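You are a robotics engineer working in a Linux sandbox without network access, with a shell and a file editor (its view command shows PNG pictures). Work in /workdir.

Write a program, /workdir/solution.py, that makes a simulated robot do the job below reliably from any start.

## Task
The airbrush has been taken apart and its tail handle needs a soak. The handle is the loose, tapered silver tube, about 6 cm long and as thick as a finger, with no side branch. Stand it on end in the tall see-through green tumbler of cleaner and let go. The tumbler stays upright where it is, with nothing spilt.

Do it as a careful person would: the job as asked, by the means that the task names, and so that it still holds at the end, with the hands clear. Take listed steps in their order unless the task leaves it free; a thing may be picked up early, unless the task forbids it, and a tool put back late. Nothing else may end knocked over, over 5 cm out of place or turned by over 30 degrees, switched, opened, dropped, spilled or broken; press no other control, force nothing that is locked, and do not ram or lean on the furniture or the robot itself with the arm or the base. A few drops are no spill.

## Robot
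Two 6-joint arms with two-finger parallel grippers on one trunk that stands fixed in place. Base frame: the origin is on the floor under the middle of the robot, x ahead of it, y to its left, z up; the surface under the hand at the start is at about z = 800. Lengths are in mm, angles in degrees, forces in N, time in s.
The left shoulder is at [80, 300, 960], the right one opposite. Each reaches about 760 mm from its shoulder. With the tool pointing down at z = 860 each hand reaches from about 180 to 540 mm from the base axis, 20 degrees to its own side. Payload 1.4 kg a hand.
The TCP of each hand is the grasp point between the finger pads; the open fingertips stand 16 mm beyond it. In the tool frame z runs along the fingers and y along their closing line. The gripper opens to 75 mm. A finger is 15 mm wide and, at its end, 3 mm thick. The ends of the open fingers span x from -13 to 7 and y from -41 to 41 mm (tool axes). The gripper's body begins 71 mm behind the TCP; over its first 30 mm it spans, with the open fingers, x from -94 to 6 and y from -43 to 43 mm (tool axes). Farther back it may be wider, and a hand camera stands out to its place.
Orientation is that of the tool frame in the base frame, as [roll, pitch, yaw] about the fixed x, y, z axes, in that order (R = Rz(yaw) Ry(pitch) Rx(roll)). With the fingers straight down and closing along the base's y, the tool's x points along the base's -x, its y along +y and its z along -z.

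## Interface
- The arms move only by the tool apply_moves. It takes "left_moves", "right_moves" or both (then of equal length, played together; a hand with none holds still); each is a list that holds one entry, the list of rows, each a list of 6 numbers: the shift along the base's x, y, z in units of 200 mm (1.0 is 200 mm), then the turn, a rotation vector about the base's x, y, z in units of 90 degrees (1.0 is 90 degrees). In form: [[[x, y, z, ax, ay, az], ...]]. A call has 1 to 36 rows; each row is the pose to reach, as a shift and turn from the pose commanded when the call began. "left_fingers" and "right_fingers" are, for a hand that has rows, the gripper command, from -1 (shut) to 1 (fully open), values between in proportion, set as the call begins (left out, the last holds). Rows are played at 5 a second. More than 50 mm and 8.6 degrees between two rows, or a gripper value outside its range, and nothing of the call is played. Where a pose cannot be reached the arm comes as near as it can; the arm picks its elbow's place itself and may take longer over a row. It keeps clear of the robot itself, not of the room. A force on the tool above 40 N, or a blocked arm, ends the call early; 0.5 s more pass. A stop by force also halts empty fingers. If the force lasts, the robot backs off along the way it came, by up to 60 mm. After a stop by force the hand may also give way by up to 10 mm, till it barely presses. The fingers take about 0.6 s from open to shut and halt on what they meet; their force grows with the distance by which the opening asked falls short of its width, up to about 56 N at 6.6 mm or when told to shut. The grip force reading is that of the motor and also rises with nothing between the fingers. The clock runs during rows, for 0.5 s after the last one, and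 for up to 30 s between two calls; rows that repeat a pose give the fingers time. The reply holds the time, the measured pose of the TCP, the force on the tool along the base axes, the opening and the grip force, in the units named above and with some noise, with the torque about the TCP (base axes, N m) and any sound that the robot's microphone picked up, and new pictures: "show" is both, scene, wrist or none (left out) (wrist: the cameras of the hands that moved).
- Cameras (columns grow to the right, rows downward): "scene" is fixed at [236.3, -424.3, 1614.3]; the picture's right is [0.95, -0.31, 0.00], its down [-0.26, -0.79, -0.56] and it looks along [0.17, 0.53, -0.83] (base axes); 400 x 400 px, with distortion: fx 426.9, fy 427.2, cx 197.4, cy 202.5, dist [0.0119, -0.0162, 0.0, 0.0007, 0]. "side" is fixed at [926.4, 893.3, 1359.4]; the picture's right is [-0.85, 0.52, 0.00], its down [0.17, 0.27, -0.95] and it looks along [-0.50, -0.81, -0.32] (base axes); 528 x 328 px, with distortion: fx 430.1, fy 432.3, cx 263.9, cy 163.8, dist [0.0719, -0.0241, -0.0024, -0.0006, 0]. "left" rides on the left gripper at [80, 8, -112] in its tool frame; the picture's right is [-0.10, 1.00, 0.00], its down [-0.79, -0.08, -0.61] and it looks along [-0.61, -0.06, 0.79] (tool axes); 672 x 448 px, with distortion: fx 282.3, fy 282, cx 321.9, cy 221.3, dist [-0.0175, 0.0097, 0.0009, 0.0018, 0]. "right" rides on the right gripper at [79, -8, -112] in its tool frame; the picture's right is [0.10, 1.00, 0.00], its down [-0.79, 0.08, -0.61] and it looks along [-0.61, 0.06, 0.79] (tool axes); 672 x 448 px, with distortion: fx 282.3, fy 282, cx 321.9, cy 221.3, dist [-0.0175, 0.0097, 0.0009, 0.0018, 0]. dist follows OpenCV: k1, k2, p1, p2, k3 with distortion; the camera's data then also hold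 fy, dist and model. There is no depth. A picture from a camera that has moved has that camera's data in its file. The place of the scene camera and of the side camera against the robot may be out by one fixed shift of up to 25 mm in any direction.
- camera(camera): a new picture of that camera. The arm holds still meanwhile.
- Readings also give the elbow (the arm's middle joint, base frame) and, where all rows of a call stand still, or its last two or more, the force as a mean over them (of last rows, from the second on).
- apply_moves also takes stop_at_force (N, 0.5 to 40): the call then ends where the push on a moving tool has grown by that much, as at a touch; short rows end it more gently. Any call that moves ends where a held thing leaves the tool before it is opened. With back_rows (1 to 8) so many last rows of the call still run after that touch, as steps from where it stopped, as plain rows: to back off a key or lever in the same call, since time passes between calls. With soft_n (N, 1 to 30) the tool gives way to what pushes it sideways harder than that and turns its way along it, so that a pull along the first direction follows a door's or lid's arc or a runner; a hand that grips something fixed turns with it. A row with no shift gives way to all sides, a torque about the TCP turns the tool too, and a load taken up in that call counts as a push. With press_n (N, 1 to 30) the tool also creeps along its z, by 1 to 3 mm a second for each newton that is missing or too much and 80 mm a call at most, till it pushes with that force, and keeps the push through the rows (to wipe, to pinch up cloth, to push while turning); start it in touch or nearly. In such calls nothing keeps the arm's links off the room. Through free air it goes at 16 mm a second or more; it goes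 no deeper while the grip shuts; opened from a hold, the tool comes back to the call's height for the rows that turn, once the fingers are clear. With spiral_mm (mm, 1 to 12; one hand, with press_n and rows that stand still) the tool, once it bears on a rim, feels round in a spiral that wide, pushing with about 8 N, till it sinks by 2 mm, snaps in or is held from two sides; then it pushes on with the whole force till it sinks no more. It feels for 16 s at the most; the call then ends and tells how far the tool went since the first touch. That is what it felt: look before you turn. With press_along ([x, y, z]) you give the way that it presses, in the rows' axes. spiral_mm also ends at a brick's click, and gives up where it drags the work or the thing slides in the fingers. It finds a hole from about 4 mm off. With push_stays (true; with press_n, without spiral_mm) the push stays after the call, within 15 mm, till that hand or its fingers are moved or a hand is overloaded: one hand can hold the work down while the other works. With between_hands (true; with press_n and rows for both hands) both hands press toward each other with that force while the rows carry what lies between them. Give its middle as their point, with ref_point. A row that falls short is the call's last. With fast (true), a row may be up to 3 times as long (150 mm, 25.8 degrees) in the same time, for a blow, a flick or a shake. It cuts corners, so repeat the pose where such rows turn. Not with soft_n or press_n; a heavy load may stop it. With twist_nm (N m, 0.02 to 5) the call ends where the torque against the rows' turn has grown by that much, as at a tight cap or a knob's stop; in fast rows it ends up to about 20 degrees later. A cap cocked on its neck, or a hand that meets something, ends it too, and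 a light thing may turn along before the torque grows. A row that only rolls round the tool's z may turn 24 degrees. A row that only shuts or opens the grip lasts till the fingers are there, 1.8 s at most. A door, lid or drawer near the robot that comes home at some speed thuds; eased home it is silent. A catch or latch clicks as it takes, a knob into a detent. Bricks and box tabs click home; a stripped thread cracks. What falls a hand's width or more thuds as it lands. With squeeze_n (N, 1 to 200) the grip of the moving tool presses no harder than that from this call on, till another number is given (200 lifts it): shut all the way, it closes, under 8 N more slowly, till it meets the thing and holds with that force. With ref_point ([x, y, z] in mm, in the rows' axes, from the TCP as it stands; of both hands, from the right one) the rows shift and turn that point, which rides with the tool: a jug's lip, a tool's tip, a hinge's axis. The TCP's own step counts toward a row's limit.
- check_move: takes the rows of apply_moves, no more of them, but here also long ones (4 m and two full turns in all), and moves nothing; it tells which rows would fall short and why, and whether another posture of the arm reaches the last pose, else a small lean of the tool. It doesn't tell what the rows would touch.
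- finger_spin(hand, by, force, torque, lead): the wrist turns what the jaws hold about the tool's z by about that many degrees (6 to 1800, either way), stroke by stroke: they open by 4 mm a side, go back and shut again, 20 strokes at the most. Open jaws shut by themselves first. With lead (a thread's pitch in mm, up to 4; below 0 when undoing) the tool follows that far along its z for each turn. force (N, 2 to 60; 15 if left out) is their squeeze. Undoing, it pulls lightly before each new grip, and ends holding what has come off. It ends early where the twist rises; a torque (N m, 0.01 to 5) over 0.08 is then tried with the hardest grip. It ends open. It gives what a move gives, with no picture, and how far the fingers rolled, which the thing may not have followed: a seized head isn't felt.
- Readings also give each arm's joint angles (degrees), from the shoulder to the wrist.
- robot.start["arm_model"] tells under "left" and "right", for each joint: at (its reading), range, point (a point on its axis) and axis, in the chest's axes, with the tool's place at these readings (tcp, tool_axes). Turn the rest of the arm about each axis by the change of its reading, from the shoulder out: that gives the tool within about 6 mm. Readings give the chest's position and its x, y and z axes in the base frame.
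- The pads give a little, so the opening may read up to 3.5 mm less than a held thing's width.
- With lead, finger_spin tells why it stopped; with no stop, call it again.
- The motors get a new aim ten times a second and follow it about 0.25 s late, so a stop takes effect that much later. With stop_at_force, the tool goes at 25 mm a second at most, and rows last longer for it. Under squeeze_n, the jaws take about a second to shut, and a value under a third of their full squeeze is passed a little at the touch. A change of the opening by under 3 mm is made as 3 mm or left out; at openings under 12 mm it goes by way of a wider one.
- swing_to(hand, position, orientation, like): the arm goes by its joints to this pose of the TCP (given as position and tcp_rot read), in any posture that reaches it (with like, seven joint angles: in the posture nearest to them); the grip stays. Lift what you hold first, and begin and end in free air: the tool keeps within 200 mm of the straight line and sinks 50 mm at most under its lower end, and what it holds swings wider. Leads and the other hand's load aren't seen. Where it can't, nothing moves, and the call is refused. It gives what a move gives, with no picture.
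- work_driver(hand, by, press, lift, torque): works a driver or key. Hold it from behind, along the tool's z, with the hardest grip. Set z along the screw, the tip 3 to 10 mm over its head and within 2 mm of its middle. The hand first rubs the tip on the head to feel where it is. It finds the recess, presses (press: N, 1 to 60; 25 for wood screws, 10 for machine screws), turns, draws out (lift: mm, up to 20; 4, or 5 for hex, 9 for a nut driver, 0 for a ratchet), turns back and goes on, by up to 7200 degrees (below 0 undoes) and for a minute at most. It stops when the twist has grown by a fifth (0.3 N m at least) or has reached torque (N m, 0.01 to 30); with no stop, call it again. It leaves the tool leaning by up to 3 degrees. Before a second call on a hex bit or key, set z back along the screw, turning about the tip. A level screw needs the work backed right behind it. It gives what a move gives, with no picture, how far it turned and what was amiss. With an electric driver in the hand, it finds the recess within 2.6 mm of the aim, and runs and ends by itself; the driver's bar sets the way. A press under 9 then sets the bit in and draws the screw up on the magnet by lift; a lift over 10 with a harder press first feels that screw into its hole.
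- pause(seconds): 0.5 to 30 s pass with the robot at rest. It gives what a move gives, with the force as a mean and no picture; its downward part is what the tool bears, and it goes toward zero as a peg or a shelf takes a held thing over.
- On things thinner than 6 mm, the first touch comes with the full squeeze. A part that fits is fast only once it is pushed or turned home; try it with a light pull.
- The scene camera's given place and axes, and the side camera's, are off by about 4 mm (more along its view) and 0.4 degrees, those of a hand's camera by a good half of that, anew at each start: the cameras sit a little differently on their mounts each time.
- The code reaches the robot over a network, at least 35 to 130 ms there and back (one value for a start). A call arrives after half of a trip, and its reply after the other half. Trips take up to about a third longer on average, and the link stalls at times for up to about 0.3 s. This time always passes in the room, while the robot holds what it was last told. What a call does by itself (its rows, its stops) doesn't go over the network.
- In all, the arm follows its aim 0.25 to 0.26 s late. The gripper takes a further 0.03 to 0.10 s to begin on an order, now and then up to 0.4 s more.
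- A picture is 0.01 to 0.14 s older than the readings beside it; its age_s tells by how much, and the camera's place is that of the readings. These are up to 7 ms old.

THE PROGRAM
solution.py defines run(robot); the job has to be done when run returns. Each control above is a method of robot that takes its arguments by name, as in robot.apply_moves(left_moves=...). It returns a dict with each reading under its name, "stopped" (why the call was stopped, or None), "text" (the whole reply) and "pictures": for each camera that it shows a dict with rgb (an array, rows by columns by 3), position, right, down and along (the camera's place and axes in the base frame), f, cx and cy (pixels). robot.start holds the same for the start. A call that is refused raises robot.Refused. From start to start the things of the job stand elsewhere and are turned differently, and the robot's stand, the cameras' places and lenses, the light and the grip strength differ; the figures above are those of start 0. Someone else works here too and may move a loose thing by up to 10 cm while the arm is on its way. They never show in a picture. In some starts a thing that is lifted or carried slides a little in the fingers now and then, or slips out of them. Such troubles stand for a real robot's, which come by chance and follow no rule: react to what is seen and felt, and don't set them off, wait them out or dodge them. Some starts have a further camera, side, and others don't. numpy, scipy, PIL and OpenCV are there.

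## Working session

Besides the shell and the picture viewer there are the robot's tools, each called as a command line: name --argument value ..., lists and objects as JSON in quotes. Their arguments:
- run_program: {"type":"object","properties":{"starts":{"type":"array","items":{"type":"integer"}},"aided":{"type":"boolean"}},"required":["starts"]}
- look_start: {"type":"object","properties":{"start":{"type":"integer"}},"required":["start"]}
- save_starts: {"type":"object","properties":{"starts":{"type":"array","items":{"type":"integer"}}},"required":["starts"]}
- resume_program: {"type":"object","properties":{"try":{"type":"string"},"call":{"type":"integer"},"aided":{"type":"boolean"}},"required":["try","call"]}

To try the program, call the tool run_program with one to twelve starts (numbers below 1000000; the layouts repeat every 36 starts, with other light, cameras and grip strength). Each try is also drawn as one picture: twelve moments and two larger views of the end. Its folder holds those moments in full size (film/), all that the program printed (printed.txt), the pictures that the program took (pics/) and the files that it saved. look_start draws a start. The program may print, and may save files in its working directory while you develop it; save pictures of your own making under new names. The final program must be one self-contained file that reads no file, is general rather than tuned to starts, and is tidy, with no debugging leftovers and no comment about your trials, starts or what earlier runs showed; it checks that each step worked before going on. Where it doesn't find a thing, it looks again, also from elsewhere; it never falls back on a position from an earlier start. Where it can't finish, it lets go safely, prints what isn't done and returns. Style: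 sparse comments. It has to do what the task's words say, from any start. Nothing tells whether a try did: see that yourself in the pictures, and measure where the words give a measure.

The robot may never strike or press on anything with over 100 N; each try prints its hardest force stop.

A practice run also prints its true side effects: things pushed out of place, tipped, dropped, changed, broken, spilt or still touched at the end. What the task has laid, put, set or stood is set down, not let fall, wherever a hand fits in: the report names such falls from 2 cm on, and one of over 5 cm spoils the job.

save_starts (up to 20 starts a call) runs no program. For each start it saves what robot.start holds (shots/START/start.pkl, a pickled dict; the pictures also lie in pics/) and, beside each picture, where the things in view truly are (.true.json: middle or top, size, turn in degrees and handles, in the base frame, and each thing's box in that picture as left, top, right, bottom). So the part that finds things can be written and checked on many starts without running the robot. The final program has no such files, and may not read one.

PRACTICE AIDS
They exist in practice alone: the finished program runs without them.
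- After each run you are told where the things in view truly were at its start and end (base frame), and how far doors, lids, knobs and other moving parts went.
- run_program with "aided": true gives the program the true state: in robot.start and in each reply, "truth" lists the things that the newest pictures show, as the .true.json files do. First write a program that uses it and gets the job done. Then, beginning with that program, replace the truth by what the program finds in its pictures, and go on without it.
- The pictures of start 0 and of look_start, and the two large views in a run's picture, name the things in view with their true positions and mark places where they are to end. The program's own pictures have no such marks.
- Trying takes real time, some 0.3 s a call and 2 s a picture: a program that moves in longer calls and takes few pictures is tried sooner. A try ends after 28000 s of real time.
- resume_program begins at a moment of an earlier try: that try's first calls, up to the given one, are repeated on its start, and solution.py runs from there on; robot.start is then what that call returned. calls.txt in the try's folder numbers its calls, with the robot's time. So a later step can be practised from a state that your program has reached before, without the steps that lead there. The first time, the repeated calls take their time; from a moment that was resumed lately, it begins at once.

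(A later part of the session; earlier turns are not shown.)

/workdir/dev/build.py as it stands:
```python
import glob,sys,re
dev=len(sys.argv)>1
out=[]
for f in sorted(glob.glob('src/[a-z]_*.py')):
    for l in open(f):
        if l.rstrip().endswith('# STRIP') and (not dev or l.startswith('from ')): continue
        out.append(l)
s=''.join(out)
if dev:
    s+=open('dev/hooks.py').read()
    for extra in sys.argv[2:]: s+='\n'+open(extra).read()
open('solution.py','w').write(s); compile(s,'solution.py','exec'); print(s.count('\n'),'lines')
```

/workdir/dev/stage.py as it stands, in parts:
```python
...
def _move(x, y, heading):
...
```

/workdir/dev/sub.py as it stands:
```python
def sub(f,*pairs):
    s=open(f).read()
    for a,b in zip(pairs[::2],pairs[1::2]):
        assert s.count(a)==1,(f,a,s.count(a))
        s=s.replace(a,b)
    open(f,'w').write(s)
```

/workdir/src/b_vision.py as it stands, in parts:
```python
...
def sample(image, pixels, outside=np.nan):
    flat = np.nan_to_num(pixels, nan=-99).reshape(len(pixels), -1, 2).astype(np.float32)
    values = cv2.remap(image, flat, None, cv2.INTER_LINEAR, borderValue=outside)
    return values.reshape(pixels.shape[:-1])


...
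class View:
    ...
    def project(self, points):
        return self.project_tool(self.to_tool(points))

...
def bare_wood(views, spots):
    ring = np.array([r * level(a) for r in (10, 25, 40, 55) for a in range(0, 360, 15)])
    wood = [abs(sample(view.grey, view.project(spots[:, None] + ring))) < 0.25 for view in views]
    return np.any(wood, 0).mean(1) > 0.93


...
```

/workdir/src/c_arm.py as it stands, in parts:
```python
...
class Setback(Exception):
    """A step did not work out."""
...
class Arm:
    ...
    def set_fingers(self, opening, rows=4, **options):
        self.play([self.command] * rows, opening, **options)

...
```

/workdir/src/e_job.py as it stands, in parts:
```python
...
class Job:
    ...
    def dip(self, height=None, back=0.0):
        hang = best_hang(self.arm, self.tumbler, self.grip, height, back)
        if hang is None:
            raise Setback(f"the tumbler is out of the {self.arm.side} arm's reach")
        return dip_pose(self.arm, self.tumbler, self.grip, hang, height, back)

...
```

```bash
cd /workdir && cat src/e_job.py
```

```text
from d_plan import *  # STRIP


ATTEMPTS = 9
SURVEYS = [("right", 540, -40), ("left", 540, 40), ("right", 620, -240), ("left", 620, 240)]


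class Job:
    def __init__(self, robot):
        self.arms = {side: Arm(robot, side) for side in ("right", "left")}
        self.arm = self.arms["left"]  # the one at work; it is parked before the other takes over
        self.tumbler = None
        self.grip = None
        self.source = None  # where the held handle was taken from
        self.last_seen = None
        self.empty_tumbler = None  # a viewpoint, and what showed inside the tumbler from there
        self.surveys = []

    def use(self, arm):
        if arm is not self.arm:
            self.arm.park()
        self.arm = arm

    def look_around(self, point, radius):
        """Take a picture, note the tumbler if it shows, and return what may be the handle."""
        view = self.arm.look()
        if radius > 100:
            self.tumbler = find_tumbler(view, point, radius + 50) or self.tumbler
        if radius > 250:
            self.surveys.append(view)
        return [handle for handle in find_handles(view, point, radius)
                if not (self.tumbler and self.tumbler.hides(handle.middle, view))]

    def likely_places(self):
        """Where the handle was last, what far views suggest, then the whole bench bit by bit."""
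        if self.last_seen is not None:
            yield self.last_seen
        for side, x, y in SURVEYS:
            point = np.array([x, y, LYING])
            if pose := viewpoint(self.arms[side], point, BENCH + 210, range(-16, -60, -4)):
                self.use(self.arms[side])
                self.arm.travel(*pose, 8)
                yield from (guess.middle for guess in self.look_around(point, 300)[:2])
        yield from box([440, 540, 640], range(-225, 226, 150), LYING)

    def inspect(self, point):
        point = np.r_[point[:2], LYING]
        for tilts in (range(12, -25, -4), range(-28, -45, -4)):
            for arm in sorted(self.arms.values(), key=lambda a: a is not self.arm):
                if pose := viewpoint(arm, point, TRAVEL_HEIGHT + 10, tilts):
                    self.use(arm)
                    arm.travel(*pose, WIDE_OPEN)
                    return next((handle for handle in self.look_around(point, 160) if handle.fits), None)
        return None

    def locate(self):
        handle = self.tumbler = None
        for point in self.likely_places():
            found = self.inspect(point)
            handle = handle or found
            if handle and self.tumbler:
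                self.last_seen = handle.middle
                return handle
        raise NotFound(f"the {'upright tumbler' if handle else 'handle'} was not found on the bench")

    def finishers(self):
        """The arms that can dip the handle well, or else the nearer one."""
        arms = self.arms.values()
        good = [arm for arm in arms if (best_hang(arm, self.tumbler, STANDING_GRIPS[0], margin=8) or 0) >= 11]
        return good or [min(arms, key=lambda arm: np.linalg.norm(arm.linkage.origin - self.tumbler.foot))]

    def choose(self, handle):
        for arms, grips in ((self.finishers(), STANDING_GRIPS), (self.arms.values(), CARRYING_GRIPS)):
            arm, grip = best_grip(arms, grips, handle, self.tumbler)
            if grip:
                return arm, grip
        raise Setback("the handle lies where no hand can take it")

    def spot_handle(self, expected, radius, may_be_hidden=False):
        for reach in (radius, 150):
            for handle in sorted(self.look_around(expected.middle, reach), key=lambda h: not h.fits):
                if handle.lies_like(expected) and (handle.fits or handle.promise > 0.55):
                    handle.weigh_ends(expected)
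                elif not handle.fits:
                    continue
                self.last_seen = handle.middle
                return handle
            if may_be_hidden:
                return expected
        raise Setback("the handle is no longer where it lay")

    def approach(self, handle):
        """Come down over the handle in stages, and plan afresh if it or the tumbler has been moved."""
        for _ in range(4):
            arm, grip = self.choose(handle)
            self.use(arm)
            for high in (True, False):
                handle.middle[2] = LYING
                position, axes = grip.pose(handle)
                if high:
                    overview = facing(arm, handle.middle, TRAVEL_HEIGHT + 15, axes)
                    arm.travel(*(overview or arm.above(position, axes, 137)), WIDE_OPEN)
                else:
                    arm.travel(*arm.above(position, axes, 42), grip.opening)
                handle = self.spot_handle(handle, 150, may_be_hidden=high or grip.blind)
                _, grip = best_grip([arm], grips_like(grip), handle, self.tumbler)
                if not grip or not near(grip.pose(handle), (position, axes), 35, 22):
                    break
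            else:
                return handle, grip
        raise Setback("the handle could not be approached")

    def straddle(self, handle, grip):
        arm = self.arm
        for _ in range(4):
            arm.settle(*arm.above(*grip.pose(handle), 12), 2.5)
            handle = self.spot_handle(handle, 70, grip.blind)
            position, axes = grip.pose(handle)
            if not near((position + 12 * UP, axes), (arm.position, arm.axes), 18, 10):
                raise Setback("the handle has moved")
            arm.settle(*arm.above(position, axes, 6), 1.5)
            arm.touch_down(position - 2 * UP, axes, 25)
            handle = self.spot_handle(handle, 70, grip.blind)
            miss = handle.point(grip.along) - arm.position - arm.axes @ PINCH
            ahead, aside = (abs(miss @ level(handle.heading + turn)) for turn in (0, 90))
            log('miss', ahead, aside, miss[2])  # STRIP
            if ahead < (2 if grip.stands else 4) and aside < (2.5 if grip.endwise else 4):
                return handle
            if max(ahead, aside) > 12:
                break
        raise Setback("the fingers did not come down around the handle")

    def pick(self, handle):
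        handle, grip = self.approach(handle)
        self.source = self.straddle(handle, grip)
        arm = self.arm
        self.grip, arm.load = grip, grip.ends()
        arm.set_fingers(0, 7, squeeze_n=25)
        if not -3.5 < arm.opening - grip.width < 2 or arm.opening < 7:
            self.let_go()
            raise Setback("the fingers did not close on the handle as they should")
        arm.lift(BENCH + 50)
        self.check_hold()

    def check_hold(self, in_sight=True):
        view = self.arm.look()
        if self.arm.opening < EMPTY:
            raise Setback("the handle has slipped out")
        if in_sight and self.grip.stands and not still_seated(view, self.arm.load):
            raise Setback("the handle has slid in the fingers")
        return view

    def let_go(self):
        self.arm.set_fingers(self.arm.opening + 5)
        self.arm.set_fingers(max(self.arm.opening, self.grip.opening), 2)
        self.arm.load = self.grip = None

    def resting_places(self):
        """Ways to lay the handle on bare wood so that it can be taken for standing, the best first."""
        arms = self.finishers()
        if self.grip.stands and self.arm in arms:
            yield self.source
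        spots = box(range(400, 600, 25), range(-250, 251, 50), LYING)
        spots = spots[bare_wood(self.surveys, spots) & (np.linalg.norm(spots - self.tumbler.foot, axis=1) > 125)]

        def awkwardness(place):
            margin = max(arm.linkage.margin(*STANDING_GRIPS[0].pose(place)) for arm in arms)
            cost = min(grip_cost(arm, STANDING_GRIPS[0], place, self.tumbler) for arm in arms)
            return 0.02 * np.linalg.norm(place.middle - spots.mean(0)) + min(cost, 30) - min(margin, 25)

        yield from sorted((Handle(spot, heading) for spot in spots for heading in range(-180, 180, 15)),
                          key=awkwardness)

    def free_hand(self):
        """Lay the handle down where it can be taken better, or note where it was lost."""
        arm, grip = self.arm, self.grip
        if grip is None:
            return
        arm.wait(5)
        if arm.opening < EMPTY:
            self.last_seen = arm.position + arm.axes @ arm.load.mean(0)
            arm.load = self.grip = None
            arm.lift(TRAVEL_HEIGHT)
            return
        place = next((p for p in self.resting_places() if grip_cost(arm, grip, p, self.tumbler) < grip.cost + 9),
                     self.source)
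        position, axes = grip.pose(place)
        arm.travel(*arm.above(position, axes, 45))
        arm.touch_down(*arm.above(position, axes, 15), 48)
        self.let_go()
        self.last_seen = place.middle

    def sight_tumbler(self):
        """Carry the handle to where the tumbler shows clear beside it."""
        arm, foot = self.arm, self.tumbler.foot
        inward = heading_of(arm.linkage.origin - foot)
        for aside, nearer in ((75, 0), (75, 80), (150, 30), (-75, 30)):
            point = foot + TUMBLER_HEIGHT / 2 * UP + aside * level(inward + 90) + nearer * level(inward)
            if pose := viewpoint(arm, point, TRAVEL_HEIGHT + 55, range(-20, -60, -4)):
                arm.travel(*pose)
                view = self.check_hold()
                if tumbler := find_tumbler(view, foot, 180):
                    self.tumbler, self.empty_tumbler = tumbler, (pose, contents(view, tumbler))
                    return
        raise Setback("the tumbler is no longer where it stood")

    def dip(self, height=None, back=0.0):
        hang = best_hang(self.arm, self.tumbler, self.grip, height, back)
        if hang is None:
            raise Setback(f"the tumbler is out of the {self.arm.side} arm's reach")
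        return dip_pose(self.arm, self.tumbler, self.grip, hang, height, back)

    def lower(self):
        """Steer the handle down into the mouth; False if the tumbler was lost from sight."""
        arm = self.arm
        for height, back, tolerance in ((75, 80, 8), (75, 0, 5), (30, 0, 3), (6, 0, 2.5), (None, 0, 2)):
            for _ in range(4):
                arm.settle(*self.dip(height, back), tolerance)
                tumbler = track_tumbler(self.check_hold(in_sight=height == 75), self.tumbler)
                if tumbler is None:
                    return False
                self.tumbler = tumbler
                log('dip', height, self.dip(height, back)[0] - arm.position)  # STRIP
                if back or np.linalg.norm(self.dip(height)[0] - arm.position) < tolerance + 2:
                    break
            else:
                return False
        return True

    def insert(self):
        arm = self.arm
        for _ in range(3):
            expected = self.tumbler.foot
            self.sight_tumbler()
            if np.linalg.norm(self.tumbler.foot - expected) > 35:
                self.sight_tumbler()
            if self.lower():
                way_out = self.dip(30)
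                arm.set_fingers(arm.opening + 4.5, 6)
                arm.load = self.grip = self.last_seen = None
                arm.settle(*way_out, 6)
                return
            arm.lift(TRAVEL_HEIGHT)
        raise Setback("the handle could not be steered into the tumbler")

    def is_done(self):
        """Look again from where the empty tumbler was seen: it must stand upright, with something in it."""
        if self.empty_tumbler is None:
            return False
        pose, empty = self.empty_tumbler
        self.arm.travel(*pose)
        self.arm.settle(*pose, 3)
        view = self.arm.look()
        self.empty_tumbler = None
        tumbler = find_tumbler(view, self.tumbler.foot, 60)
        log('contents', tumbler and difference(empty, contents(view, tumbler)))  # STRIP
        return tumbler is not None and difference(empty, contents(view, tumbler)) > 0.045

    def work(self):
        """Returns what stood in the way, or None once the job is done."""
        trouble, searches = "the handle could not be brought into the tumbler", 0
        for attempt in range(ATTEMPTS + 1):
            try:
                self.free_hand()
                if self.is_done():
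                    return None
                if attempt == ATTEMPTS or searches == 2:
                    break
                self.pick(self.locate())
                if self.grip.stands:
                    self.insert()
            except Setback as setback:
                print(f"Setback: {setback}.")
                trouble, searches = str(setback), searches + isinstance(setback, NotFound)
        return trouble

    def withdraw(self):
        try:
            self.free_hand()
            self.arm.park()
        except Setback as setback:
            print(f"The hand could not be withdrawn: {setback}.")


def run(robot):
    job = Job(robot)
    trouble = job.work()
    job.withdraw()
    print(f"Not done: the handle was not seen standing in the tumbler; {trouble}." if trouble
          else "The handle stands in the tumbler.")
```

```bash
cd /workdir && cat dev/stage.py dev/p1.py dev/hooks.py dev/sum.py dev/sub.py; ls runs | tail -30
```

```text
# Practice only: stages troubles. PLAN maps the tumbler's true x to a list of events.
def _events(robot):
    x = next(round(t['centre'][0]) for t in robot.start['truth'] if t['name'] == 'rinse tumbler')
    return PLAN[x]
def _once(name, before=None, after=None, when=lambda *a, **k: True):
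    old = getattr(Job, name); done = []
    def new(self, *a, **k):
        go = not done and when(*a, **k)
        if go: done.append(1)
        if go and before: before(self)
        out = old(self, *a, **k)
        if go and after: out = after(self, out)
        return out
    setattr(Job, name, new)
def _move(x, y, heading):
    def after(job, handle):
        stale = Handle(handle.middle.copy(), handle.heading); place = Handle(np.array([x, y, LYING], float), heading)
        cost, arm, grip = min(((grip_cost(a, g, handle, job.tumbler) + grip_cost(a, g, place, job.tumbler), a, g) for a in job.arms.values() for g in CARRYING_GRIPS + STANDING_GRIPS), key=lambda o: o[0])
        if cost == math.inf:
            print('STAGE impossible'); return handle
        job.choose = lambda h: (arm, grip); job.resting_places = lambda: []
        like = globals()['grips_like']; globals()['grips_like'] = lambda g: [g]
        log('choose', 'stage-' + arm.side, np.array([grip.along, grip.turn, grip.tilt, grip.lean]))
        try:
            job.pick(handle); job.source = place; job.free_hand()
        finally:
            del job.choose, job.resting_places; globals()['grips_like'] = like
        job.last_seen = stale.middle
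        print('STAGED')
        return stale
    _once('locate', after=after)
def _drop(job):
    a = job.arm; a.set_fingers(a.opening + 5); a.set_fingers(0); print('STAGED drop')
def _shift(dx, dy):
    def f(job):
        job.tumbler = Tumbler(job.tumbler.foot + [dx, dy, 0], job.tumbler.lean); print('STAGED shift')
    return f
def _loose(job):
    a = job.arm; a.set_fingers(0, 8, squeeze_n=1); a.set_fingers(0, 5, squeeze_n=25); print('STAGED loose')
def _nth(n):
    c = []
    return lambda *a, **k: c.append(1) or len(c) == n
_run2 = run
def run(robot):
    for e in _events(robot): eval(e)
    _run2(robot)
def _fail(job): raise Setback('staged')
import collections
PLAN = collections.defaultdict(lambda: ["_once('lower', _fail)"])


import pickle, sys, traceback
np.set_printoptions(precision=1, suppress=True, linewidth=200, floatmode='fixed')
SHOTS, TRUTH, NOW = [], {}, [0, 0]
def log(*a):
    with open('log.txt', 'a') as f:
        print('%3d %5.1f' % tuple(NOW), *['%.2f' % x if isinstance(x, float) else x for x in a], file=f)
def _truth(reply):
    o = ''
    for t in reply.get('truth') or []:
        if t['name'] in ('airbrush handle', 'rinse tumbler'):
            TRUTH[t['name']] = t
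            o += ' %s%s y%s t%s' % (t['name'][0].upper(), np.array(t['centre']), t.get('yaw'), t.get('tilt'))
    return o
class Spy:
    def __init__(self, robot):
        self.robot, self.start, self.Refused = robot, robot.start, robot.Refused
    def apply_moves(self, **k):
        r = self.robot.apply_moves(**k)
        self.last = r
        side = 'left' if 'left_moves' in k else 'right'
        NOW[0] += 1; NOW[1] = r['time']
        names = [f.name for f in traceback.extract_stack()[:-2] if f.name not in ('_look', 'new', '_follow', 'look_around', 'pick', 'insert', 'locate', 'run', 'work', '<module>', '_run_code', '_run_module_as_main')]
        self.where = '/'.join(names)
        log(' ', side[0], self.where, np.array(r[side + '_position']), 'w%.1f' % r[side + '_grip_width'], 'F%.0f' % np.linalg.norm(r[side + '_ft_force']), r['stopped'] or '', _truth(r) if 'show' in k else '',
            *[l for l in r['text'].split('\n') if 'sound' in l.lower() or 'heard' in l.lower()])
        return r
    def __getattr__(self, n):
        return getattr(self.robot, n)
_old_look = Arm.look
def _look(self):
    v = _old_look(self)
    r = self.robot.last
    pic = dict(r['pictures'][self.side]); pic.pop('rgb')
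    SHOTS.append(dict(tag=self.robot.where, call=NOW[0], side=self.side, pic=pic, position=self.position, axes=self.axes, opening=self.opening, truth=r.get('truth'), mount=self.mount, load=self.load))
    return v
Arm.look = _look
def _wrap(name, show):
    old = globals()[name]
    def new(*a, **k):
        out = old(*a, **k)
        log(name, show(new, out))
        return out
    globals()[name] = new
def _t(f, out):
    t = f.best
    return t and '%s lean%s sc%.2f %s %s' % (t.foot, t.lean[:2], t.score, t.debug[1], 'ok' if out else 'REJECTED')
_wrap('find_tumbler', _t); _wrap('track_tumbler', _t)
_wrap('find_handles', lambda f, out: ' | '.join('%s hd%.0f pr%.2f %s %s' % (h.middle, h.heading, h.promise, 'FITS' * int(h.fits), h.debug) for h in (out or sorted(f.all, key=lambda h: -h.promise)[:1])))
_wrap('still_seated', lambda f, out: '%s %s' % (np.round(f.debug, 2).tolist(), out))
_old_choose = Job.choose
def _choose(self, *a):
    out = _old_choose(self, *a); log('choose', out[0].side, np.array([out[1].along, out[1].turn, out[1].tilt, out[1].lean])); return out
Job.choose = _choose
_old_run = run
def run(robot):
    try:
        _old_run(Spy(robot))
    finally:
        pickle.dump(SHOTS, open('shots.pkl', 'wb'))
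_print = print
def print(*a, **k):
    _print(*a, **k)
    if 'file' not in k: log('PRINT', *a)
_old_follow = Arm.follow
def _follow(self, route, *a, **k):
    before = self.angles
    out = _old_follow(self, route, *a, **k)
    f = lambda v: ' '.join('%5.2f' % x for x in v[:5])
    with open('joints.txt', 'a') as o:
        _print(NOW[0], 'need', f(route[-1] - before), '| lead', f(self.command - route[-1]), '| over', f(self.angles - route[-1]), '| el %.0f' % self.angles[2], self.position - self.linkage.pose(route[-1])[0], file=o)
    return out
Arm.follow = _follow
import sys,glob,re
for d in sorted(glob.glob('runs/%s*'%sys.argv[1]),key=lambda d:(d[:8],int(d.split('start')[1]))):
    L=open(d+'/log.txt').read().split('\n'); o=[];last=None
    for l in L:
        p=l.split()
        if ' choose ' in l:
            c=' '.join(p[3:]).replace('.0','')
            if c!=last: o.append(c); last=c
        elif ' set_f' in l and o[-1]=='m': o.append('W'+re.search(r' w([\d.-]+)',l)[1]+'@'+p[0])
        elif ' PRINT ' in l: o.append('<%s: %s>'%(p[0],' '.join(p[3:]).replace('The handle stands in the tumbler.','OK')))
        elif ' contents ' in l: o.append('C'+p[3])
        elif ' miss ' in l: o.append('m')
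        elif ' dip ' in l: o.append('d%s:%.0f'%(p[3][:2],sum(float(x)**2 for x in l.split('[')[1].strip(' ]').split())**.5))
        elif 'track_tumbler' in l and 'REJ' in l: o.append('REJ@'+p[0])
    print(d[5:],*L[-2].split()[:2],*o)
def sub(f,*pairs):
    s=open(f).read()
    for a,b in zip(pairs[::2],pairs[1::2]):
        assert s.count(a)==1,(f,a,s.count(a))
        s=s.replace(a,b)
    open(f,'w').write(s)
014_start47
014_start48
014_start50
015_start180016
015_start18003
015_start360000
015_start3613
015_start540010
015_start72001
015_start720015
015_start900002
016_start79
016_start81
016_start83
016_start87
017_start79
018_start79
018_start81
019_start72
019_start73
019_start74
019_start77
019_start86
020_start72
020_start74
020_start76
021_start111
021_start119
021_start121
021_start124
```

```bash
cd /workdir && PYTHONPATH=dev python3 - <<'EOF'
from sub import sub
sub('src/e_job.py', "> 0.045", "> 0.035")
sub('src/b_vision.py', """    wood = [abs(sample(view.grey, view.project(spots[:, None] + ring))) < 0.25 for view in views]
    return np.any(wood, 0).mean(1) > 0.93""", """    wood = np.zeros((len(spots), len(ring)), bool)
    for view in views:
        wood |= abs(sample(view.grey, view.project(spots[:, None] + ring))) < 0.25
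    return wood.mean(1) > 0.93""")
EOF
grep -h "set_fingers" runs/021_*/log.txt runs/020_*/log.txt | head -60; grep -h "rinse tumbler" -A0 runs/019_start72/*.txt | head; ls runs/019_start72; grep -m3 " T\[\| R\[" runs/019_start72/log.txt
```

```text
 25  56.8   r set_fingers [ 532.5 -125.3  820.3] w8.4 F6  
 38  87.3   r free_hand/let_go/set_fingers [ 528.8 -125.3  820.5] w13.2 F3  
 39  88.5   r free_hand/let_go/set_fingers [ 526.7 -125.4  820.1] w24.9 F8  
 55 128.3   r set_fingers [ 525.5 -123.2  819.4] w8.4 F5  
 72 168.4   r set_fingers [587.4 -47.7 898.2] w13.2 F4  
 19  45.6   r set_fingers [ 483.6 -133.5  817.3] w8.0 F6  
 32  75.8   r free_hand/let_go/set_fingers [ 485.6 -134.3  817.4] w12.9 F4  
 33  77.0   r free_hand/let_go/set_fingers [ 487.9 -134.0  817.9] w25.1 F5  
 53 123.0   r set_fingers [ 476.8 -133.3  817.3] w8.4 F6  
 73 166.8   r set_fingers [554.5 -28.7 889.1] w13.3 F1  
 18  44.4   r set_fingers [478.7 -20.9 815.4] w8.4 F3  
 32  77.2   r free_hand/let_go/set_fingers [476.9 -20.5 815.3] w13.2 F5  
 33  78.4   r free_hand/let_go/set_fingers [473.5 -20.1 815.7] w25.2 F5  
 55 132.7   r set_fingers [479.5 -19.7 815.5] w7.9 F4  
 82 190.5   r set_fingers [478.9 164.1 897.9] w12.0 F2  
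 19  45.1   r set_fingers [ 532.0 -126.6  819.1] w8.6 F3  
 32  75.5   r free_hand/let_go/set_fingers [ 530.7 -126.9  819.1] w13.5 F4  
 33  76.7   r free_hand/let_go/set_fingers [ 529.5 -127.2  819.1] w25.5 F3  
 57 133.2   r set_fingers [ 535.0 -128.2  819.0] w8.3 F3  
 73 169.3   r set_fingers [612.2   0.9 893.8] w13.3 F1  
 32  61.7   r after/set_fingers [ 476.1 -118.6  816.7] w9.5 F6  
 44  84.3   r after/free_hand/let_go/set_fingers [569.9 -71.8 817.6] w14.3 F2  
 45  85.5   r after/free_hand/let_go/set_fingers [570.9 -72.9 818.0] w27.4 F4  
153 373.6   r set_fingers [571.9 -66.7 816.4] w10.1 F6  
165 397.0   r free_hand/let_go/set_fingers [445.7 -45.9 815.6] w15.1 F5  
166 398.3   r free_hand/let_go/set_fingers [455.1 -37.7 817.4] w45.1 F5  
180 433.9   r set_fingers [436.3 -39.1 814.4] w8.1 F5  
197 474.8   r set_fingers [512.6  70.1 893.4] w12.3 F2  
 23  49.8   r set_fingers [ 581.5 -127.8  813.7] w8.1 F5  
 38  86.1   r lower/_drop/set_fingers [445.5  -2.3 906.8] w12.9 F2  
 39  88.0   r lower/_drop/set_fingers [446.5  -2.3 907.1] w0.0 F2  
 18  40.6   r after/set_fingers [ 585.4 -109.0  819.8] w10.4 F6  
 27  58.2   r after/free_hand/let_go/set_fingers [626.2 -67.2 824.2] w15.4 F1  
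 28  59.3   r after/free_hand/let_go/set_fingers [623.5 -64.3 824.8] w45.1 F1  
 45 104.0   r set_fingers [631.8 -68.9 823.3] w10.6 F4  
 56 124.0   r free_hand/let_go/set_fingers [ 503.7 -107.6  818.0] w15.4 F5  
 57 125.6   r free_hand/let_go/set_fingers [ 493.4 -110.0  820.0] w44.2 F2  
 74 165.6   r set_fingers [ 509.3 -130.0  819.2] w8.1 F3  
 95 211.1   r set_fingers [475.4  66.5 899.5] w12.9 F2  
calls.txt
film
film.png
joints.txt
log.txt
pics
printed.txt
shots.pkl
solution.py
  3   6.9   r new/likely_places/look [ 446.5  -77.8 1009.7] w8.7   A[ 480.0 -106.0  805.0] y0.0 t93 R[511.0  71.0 846.0] y109.0 t0
  5  11.8   r new/inspect/look [ 441.0 -109.3  952.3] w74.5   A[ 480.0 -106.0  805.0] y0.0 t93 R[511.0  71.0 846.0] y109.0 t0
  7  17.9   r new/after/approach/spot_handle/look [ 474.7 -108.3  962.9] w74.5   A[ 480.0 -106.0  805.0] y0.0 t93 R[511.0  71.0 846.0] y109.0 t0
```

```bash
cd /workdir && PYTHONPATH=dev python3 - <<'EOF'
from sub import sub
sub('src/e_job.py', """                way_out = self.dip(30)
                arm.set_fingers(arm.opening + 4.5, 6)
""", """                way_out, held = self.dip(30), arm.opening
                arm.set_fingers(held + 4.5, 6)
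                if arm.opening < held + 2:
                    raise Setback("the fingers did not open")
""")
EOF
cat > dev/p1.py <<'EOF'
import collections
PLAN = collections.defaultdict(lambda: [])
PLAN[511] = ["_move(570,-70,30)"]
EOF
python3 dev/build.py dev dev/stage.py dev/p1.py
```

```text
1212 lines
```

run_program --starts '[72,117]' --aided true

```text
start 72: the program ran to its end; ended at 241 s after 100 calls; force stops 0; side effects: none; picture: runs/022_start72/film.png
truly, at the start (base frame, mm): airbrush handle middle [480.0, -106.0, 805.0], turned 0.0 degrees; rinse tumbler middle [511.0, 71.0, 846.0], turned 109.0 degrees; air valve middle [686.0, 169.0, 806.0], turned 51.0 degrees; needle case middle [734.0, 245.0, 808.0], turned 69.0 degrees; needle guide middle [729.0, 161.0, 803.0], turned -174.0 degrees; airbrush body middle [706.0, 103.0, 808.0], turned 101.0 degrees; needle spring middle [742.0, 153.0, 803.0], turned 8.0 degrees; airbrush trigger middle [758.0, 182.0, 807.0], turned -90.0 degrees; needle cap middle [754.0, 168.0, 803.0], turned -90.0 degrees; sculpting spatula middle [739.0, -127.0, 802.0], turned -84.0 degrees; nozzle head middle [753.0, 153.0, 804.0], turned -169.0 degrees; wooden clay tool middle [724.0, -99.0, 805.0], turned -94.0 degrees; steel pick middle [731.0, -117.0, 803.0], turned -85.0 degrees; pliers handle middle [754.0, -148.0, 806.0], turned to -0.0 degrees (shut 0.0, open 28.0); pliers middle [747.0, -163.0, 805.0], turned -73.0 degrees; blank toy head middle [680.0, -585.0, 914.0], turned -90.0 degrees
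truly, at the end (base frame, mm): airbrush handle middle [517.0, 68.0, 835.0], turned -149.0 degrees; rinse tumbler middle [511.0, 71.0, 846.0], turned 109.0 degrees; blank toy head middle [680.0, -585.0, 914.0], turned -90.0 degrees; blank vinyl toy middle [680.0, -585.0, 855.0], turned -90.0 degrees; turntable plate middle [680.0, -585.0, 819.0], turned to 0.0 degrees (shut 0.0, open 360.0); painting turntable middle [680.0, -585.0, 807.0], turned -90.0 degrees; air valve middle [686.0, 169.0, 806.0], turned 51.0 degrees
truly, parts that move: pliers handle turns from 0 (shut) to 28 (open) degrees: -0 at the start, -0 to -0 on the way, -0 at the end; turntable plate turns from 0 (shut) to 360 (open) degrees: 0 at the start, 0 to 0 on the way, 0 at the end
STAGED
The handle stands in the tumbler.

start 117: the program ran to its end; ended at 158 s after 73 calls; force stops 0; side effects: none; picture: runs/022_start117/film.png
truly, at the start (base frame, mm): airbrush handle middle [530.0, -56.0, 805.0], turned 0.0 degrees; rinse tumbler middle [605.0, 170.0, 846.0], turned -152.0 degrees; air valve middle [736.0, 219.0, 806.0], turned 51.0 degrees; top drawer middle [518.0, -400.0, 537.0], slid to 0.0 (shut 0.0, open 315.0); needle case middle [784.0, 295.0, 808.0], turned 69.0 degrees; airbrush body middle [756.0, 153.0, 808.0], turned 101.0 degrees; needle guide middle [779.0, 211.0, 803.0], turned -174.0 degrees; blank toy head middle [730.0, -535.0, 914.0], turned -90.0 degrees; blank vinyl toy middle [730.0, -535.0, 855.0], turned -90.0 degrees; turntable plate middle [730.0, -535.0, 819.0], turned to 0.0 degrees (shut 0.0, open 360.0); needle spring middle [792.0, 203.0, 803.0], turned 8.0 degrees; needle cap middle [804.0, 218.0, 803.0], turned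 -90.0 degrees; airbrush trigger middle [808.0, 232.0, 807.0], turned -90.0 degrees; nozzle head middle [803.0, 203.0, 804.0], turned -169.0 degrees; small plastic cup middle [767.0, 98.0, 816.0], turned -90.0 degrees; paper towel middle [775.0, 119.0, 803.0], its own corners [[650.0, 256.0, 800.0], [647.0, 2.0, 800.0], [899.0, -27.0, 800.0], [894.0, 240.0, 833.0]], 100% lying open
truly, at the end (base frame, mm): airbrush handle middle [611.0, 169.0, 835.0], turned 35.0 degrees; rinse tumbler middle [605.0, 170.0, 846.0], turned -152.0 degrees; blank toy head middle [730.0, -535.0, 914.0], turned -90.0 degrees; blank vinyl toy middle [730.0, -535.0, 855.0], turned -90.0 degrees
truly, parts that move: top drawer slides from 0 (shut) to 315 (open) mm: 0 at the start, 0 to 0 on the way, 0 at the end; turntable plate turns from 0 (shut) to 360 (open) degrees: 0 at the start, 0 to 0 on the way, 0 at the end; pliers handle turns from 0 (shut) to 28 (open) degrees: -0 at the start, -0 to -0 on the way, -0 at the end
The handle stands in the tumbler.
```

```bash
cd /workdir && python3 dev/sum.py 022 && python3 dev/build.py && grep -n "STRIP\|debug\|log(\|\.best\b\|\.all\b\|\.support" solution.py; python3 -m pyflakes solution.py 2>&1 | head; awk 'length>120' solution.py | head
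```

```text
022_start72 100 240.7 stage-right [ 34 180 -20 0] m <33: STAGED> right [13 0 28 0] left [ 13 -6 28 -10] right [ 34 180 -20 0] m W10.4@52 left [13 0 28 0] m W8.1@79 d75:14 d75:2 d30:2 d6:1 dNo:1 C0.06 <100: OK>
022_start117 73 157.5 right [ 34 180 -20 0] m W10.1@23 left [13 0 28 0] m W8.6@51 d75:3 d75:3 d30:3 d6:3 dNo:2 C0.05 <73: OK>
1072 lines
161:            np.where(hidden, np.float32(np.nan), m) for m in (red, np.log(green / red), np.log(blue / red)))
325:    rim_maps = [np.log(view.bright), np.log(view.bright) + view.grey]
373:    light = np.log(sample(view.red * view.blue, pixels, 1)) / 2
427:        self.grey, self.light = sample(view.grey, pixels), np.log(sample(view.bright, pixels))
518:    slopes = sum(np.abs(np.gradient(np.log(sample(m, pixels, 1)))) for m in (view.red, view.blue / view.red))
python3.13: No module named pyflakes
```

View /workdir/runs/022_start117/film.png

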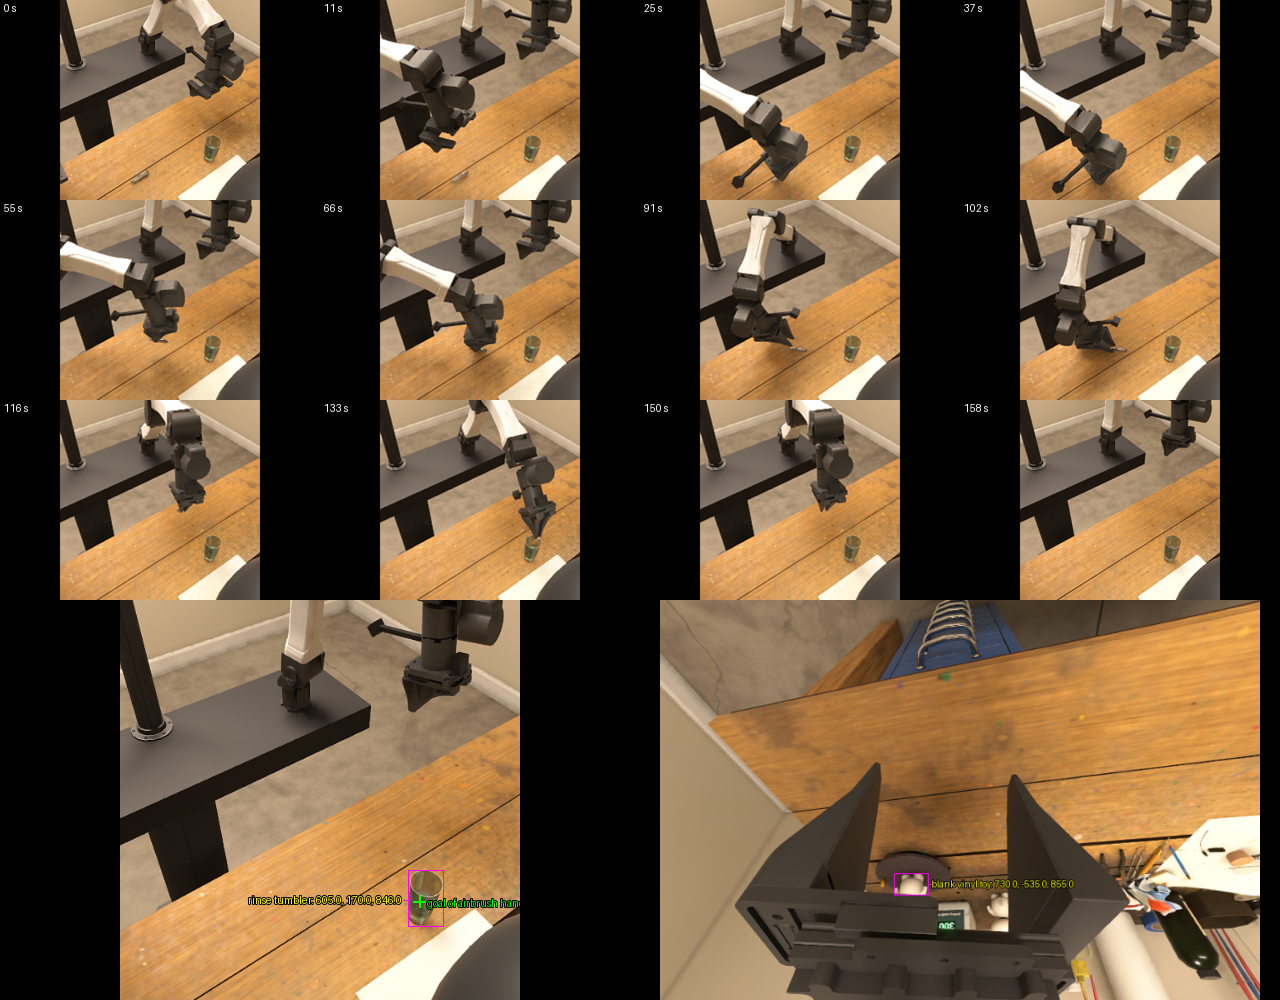

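```bash
cd /workdir && python3 dev/build.py dev
```

```text
1161 lines
```

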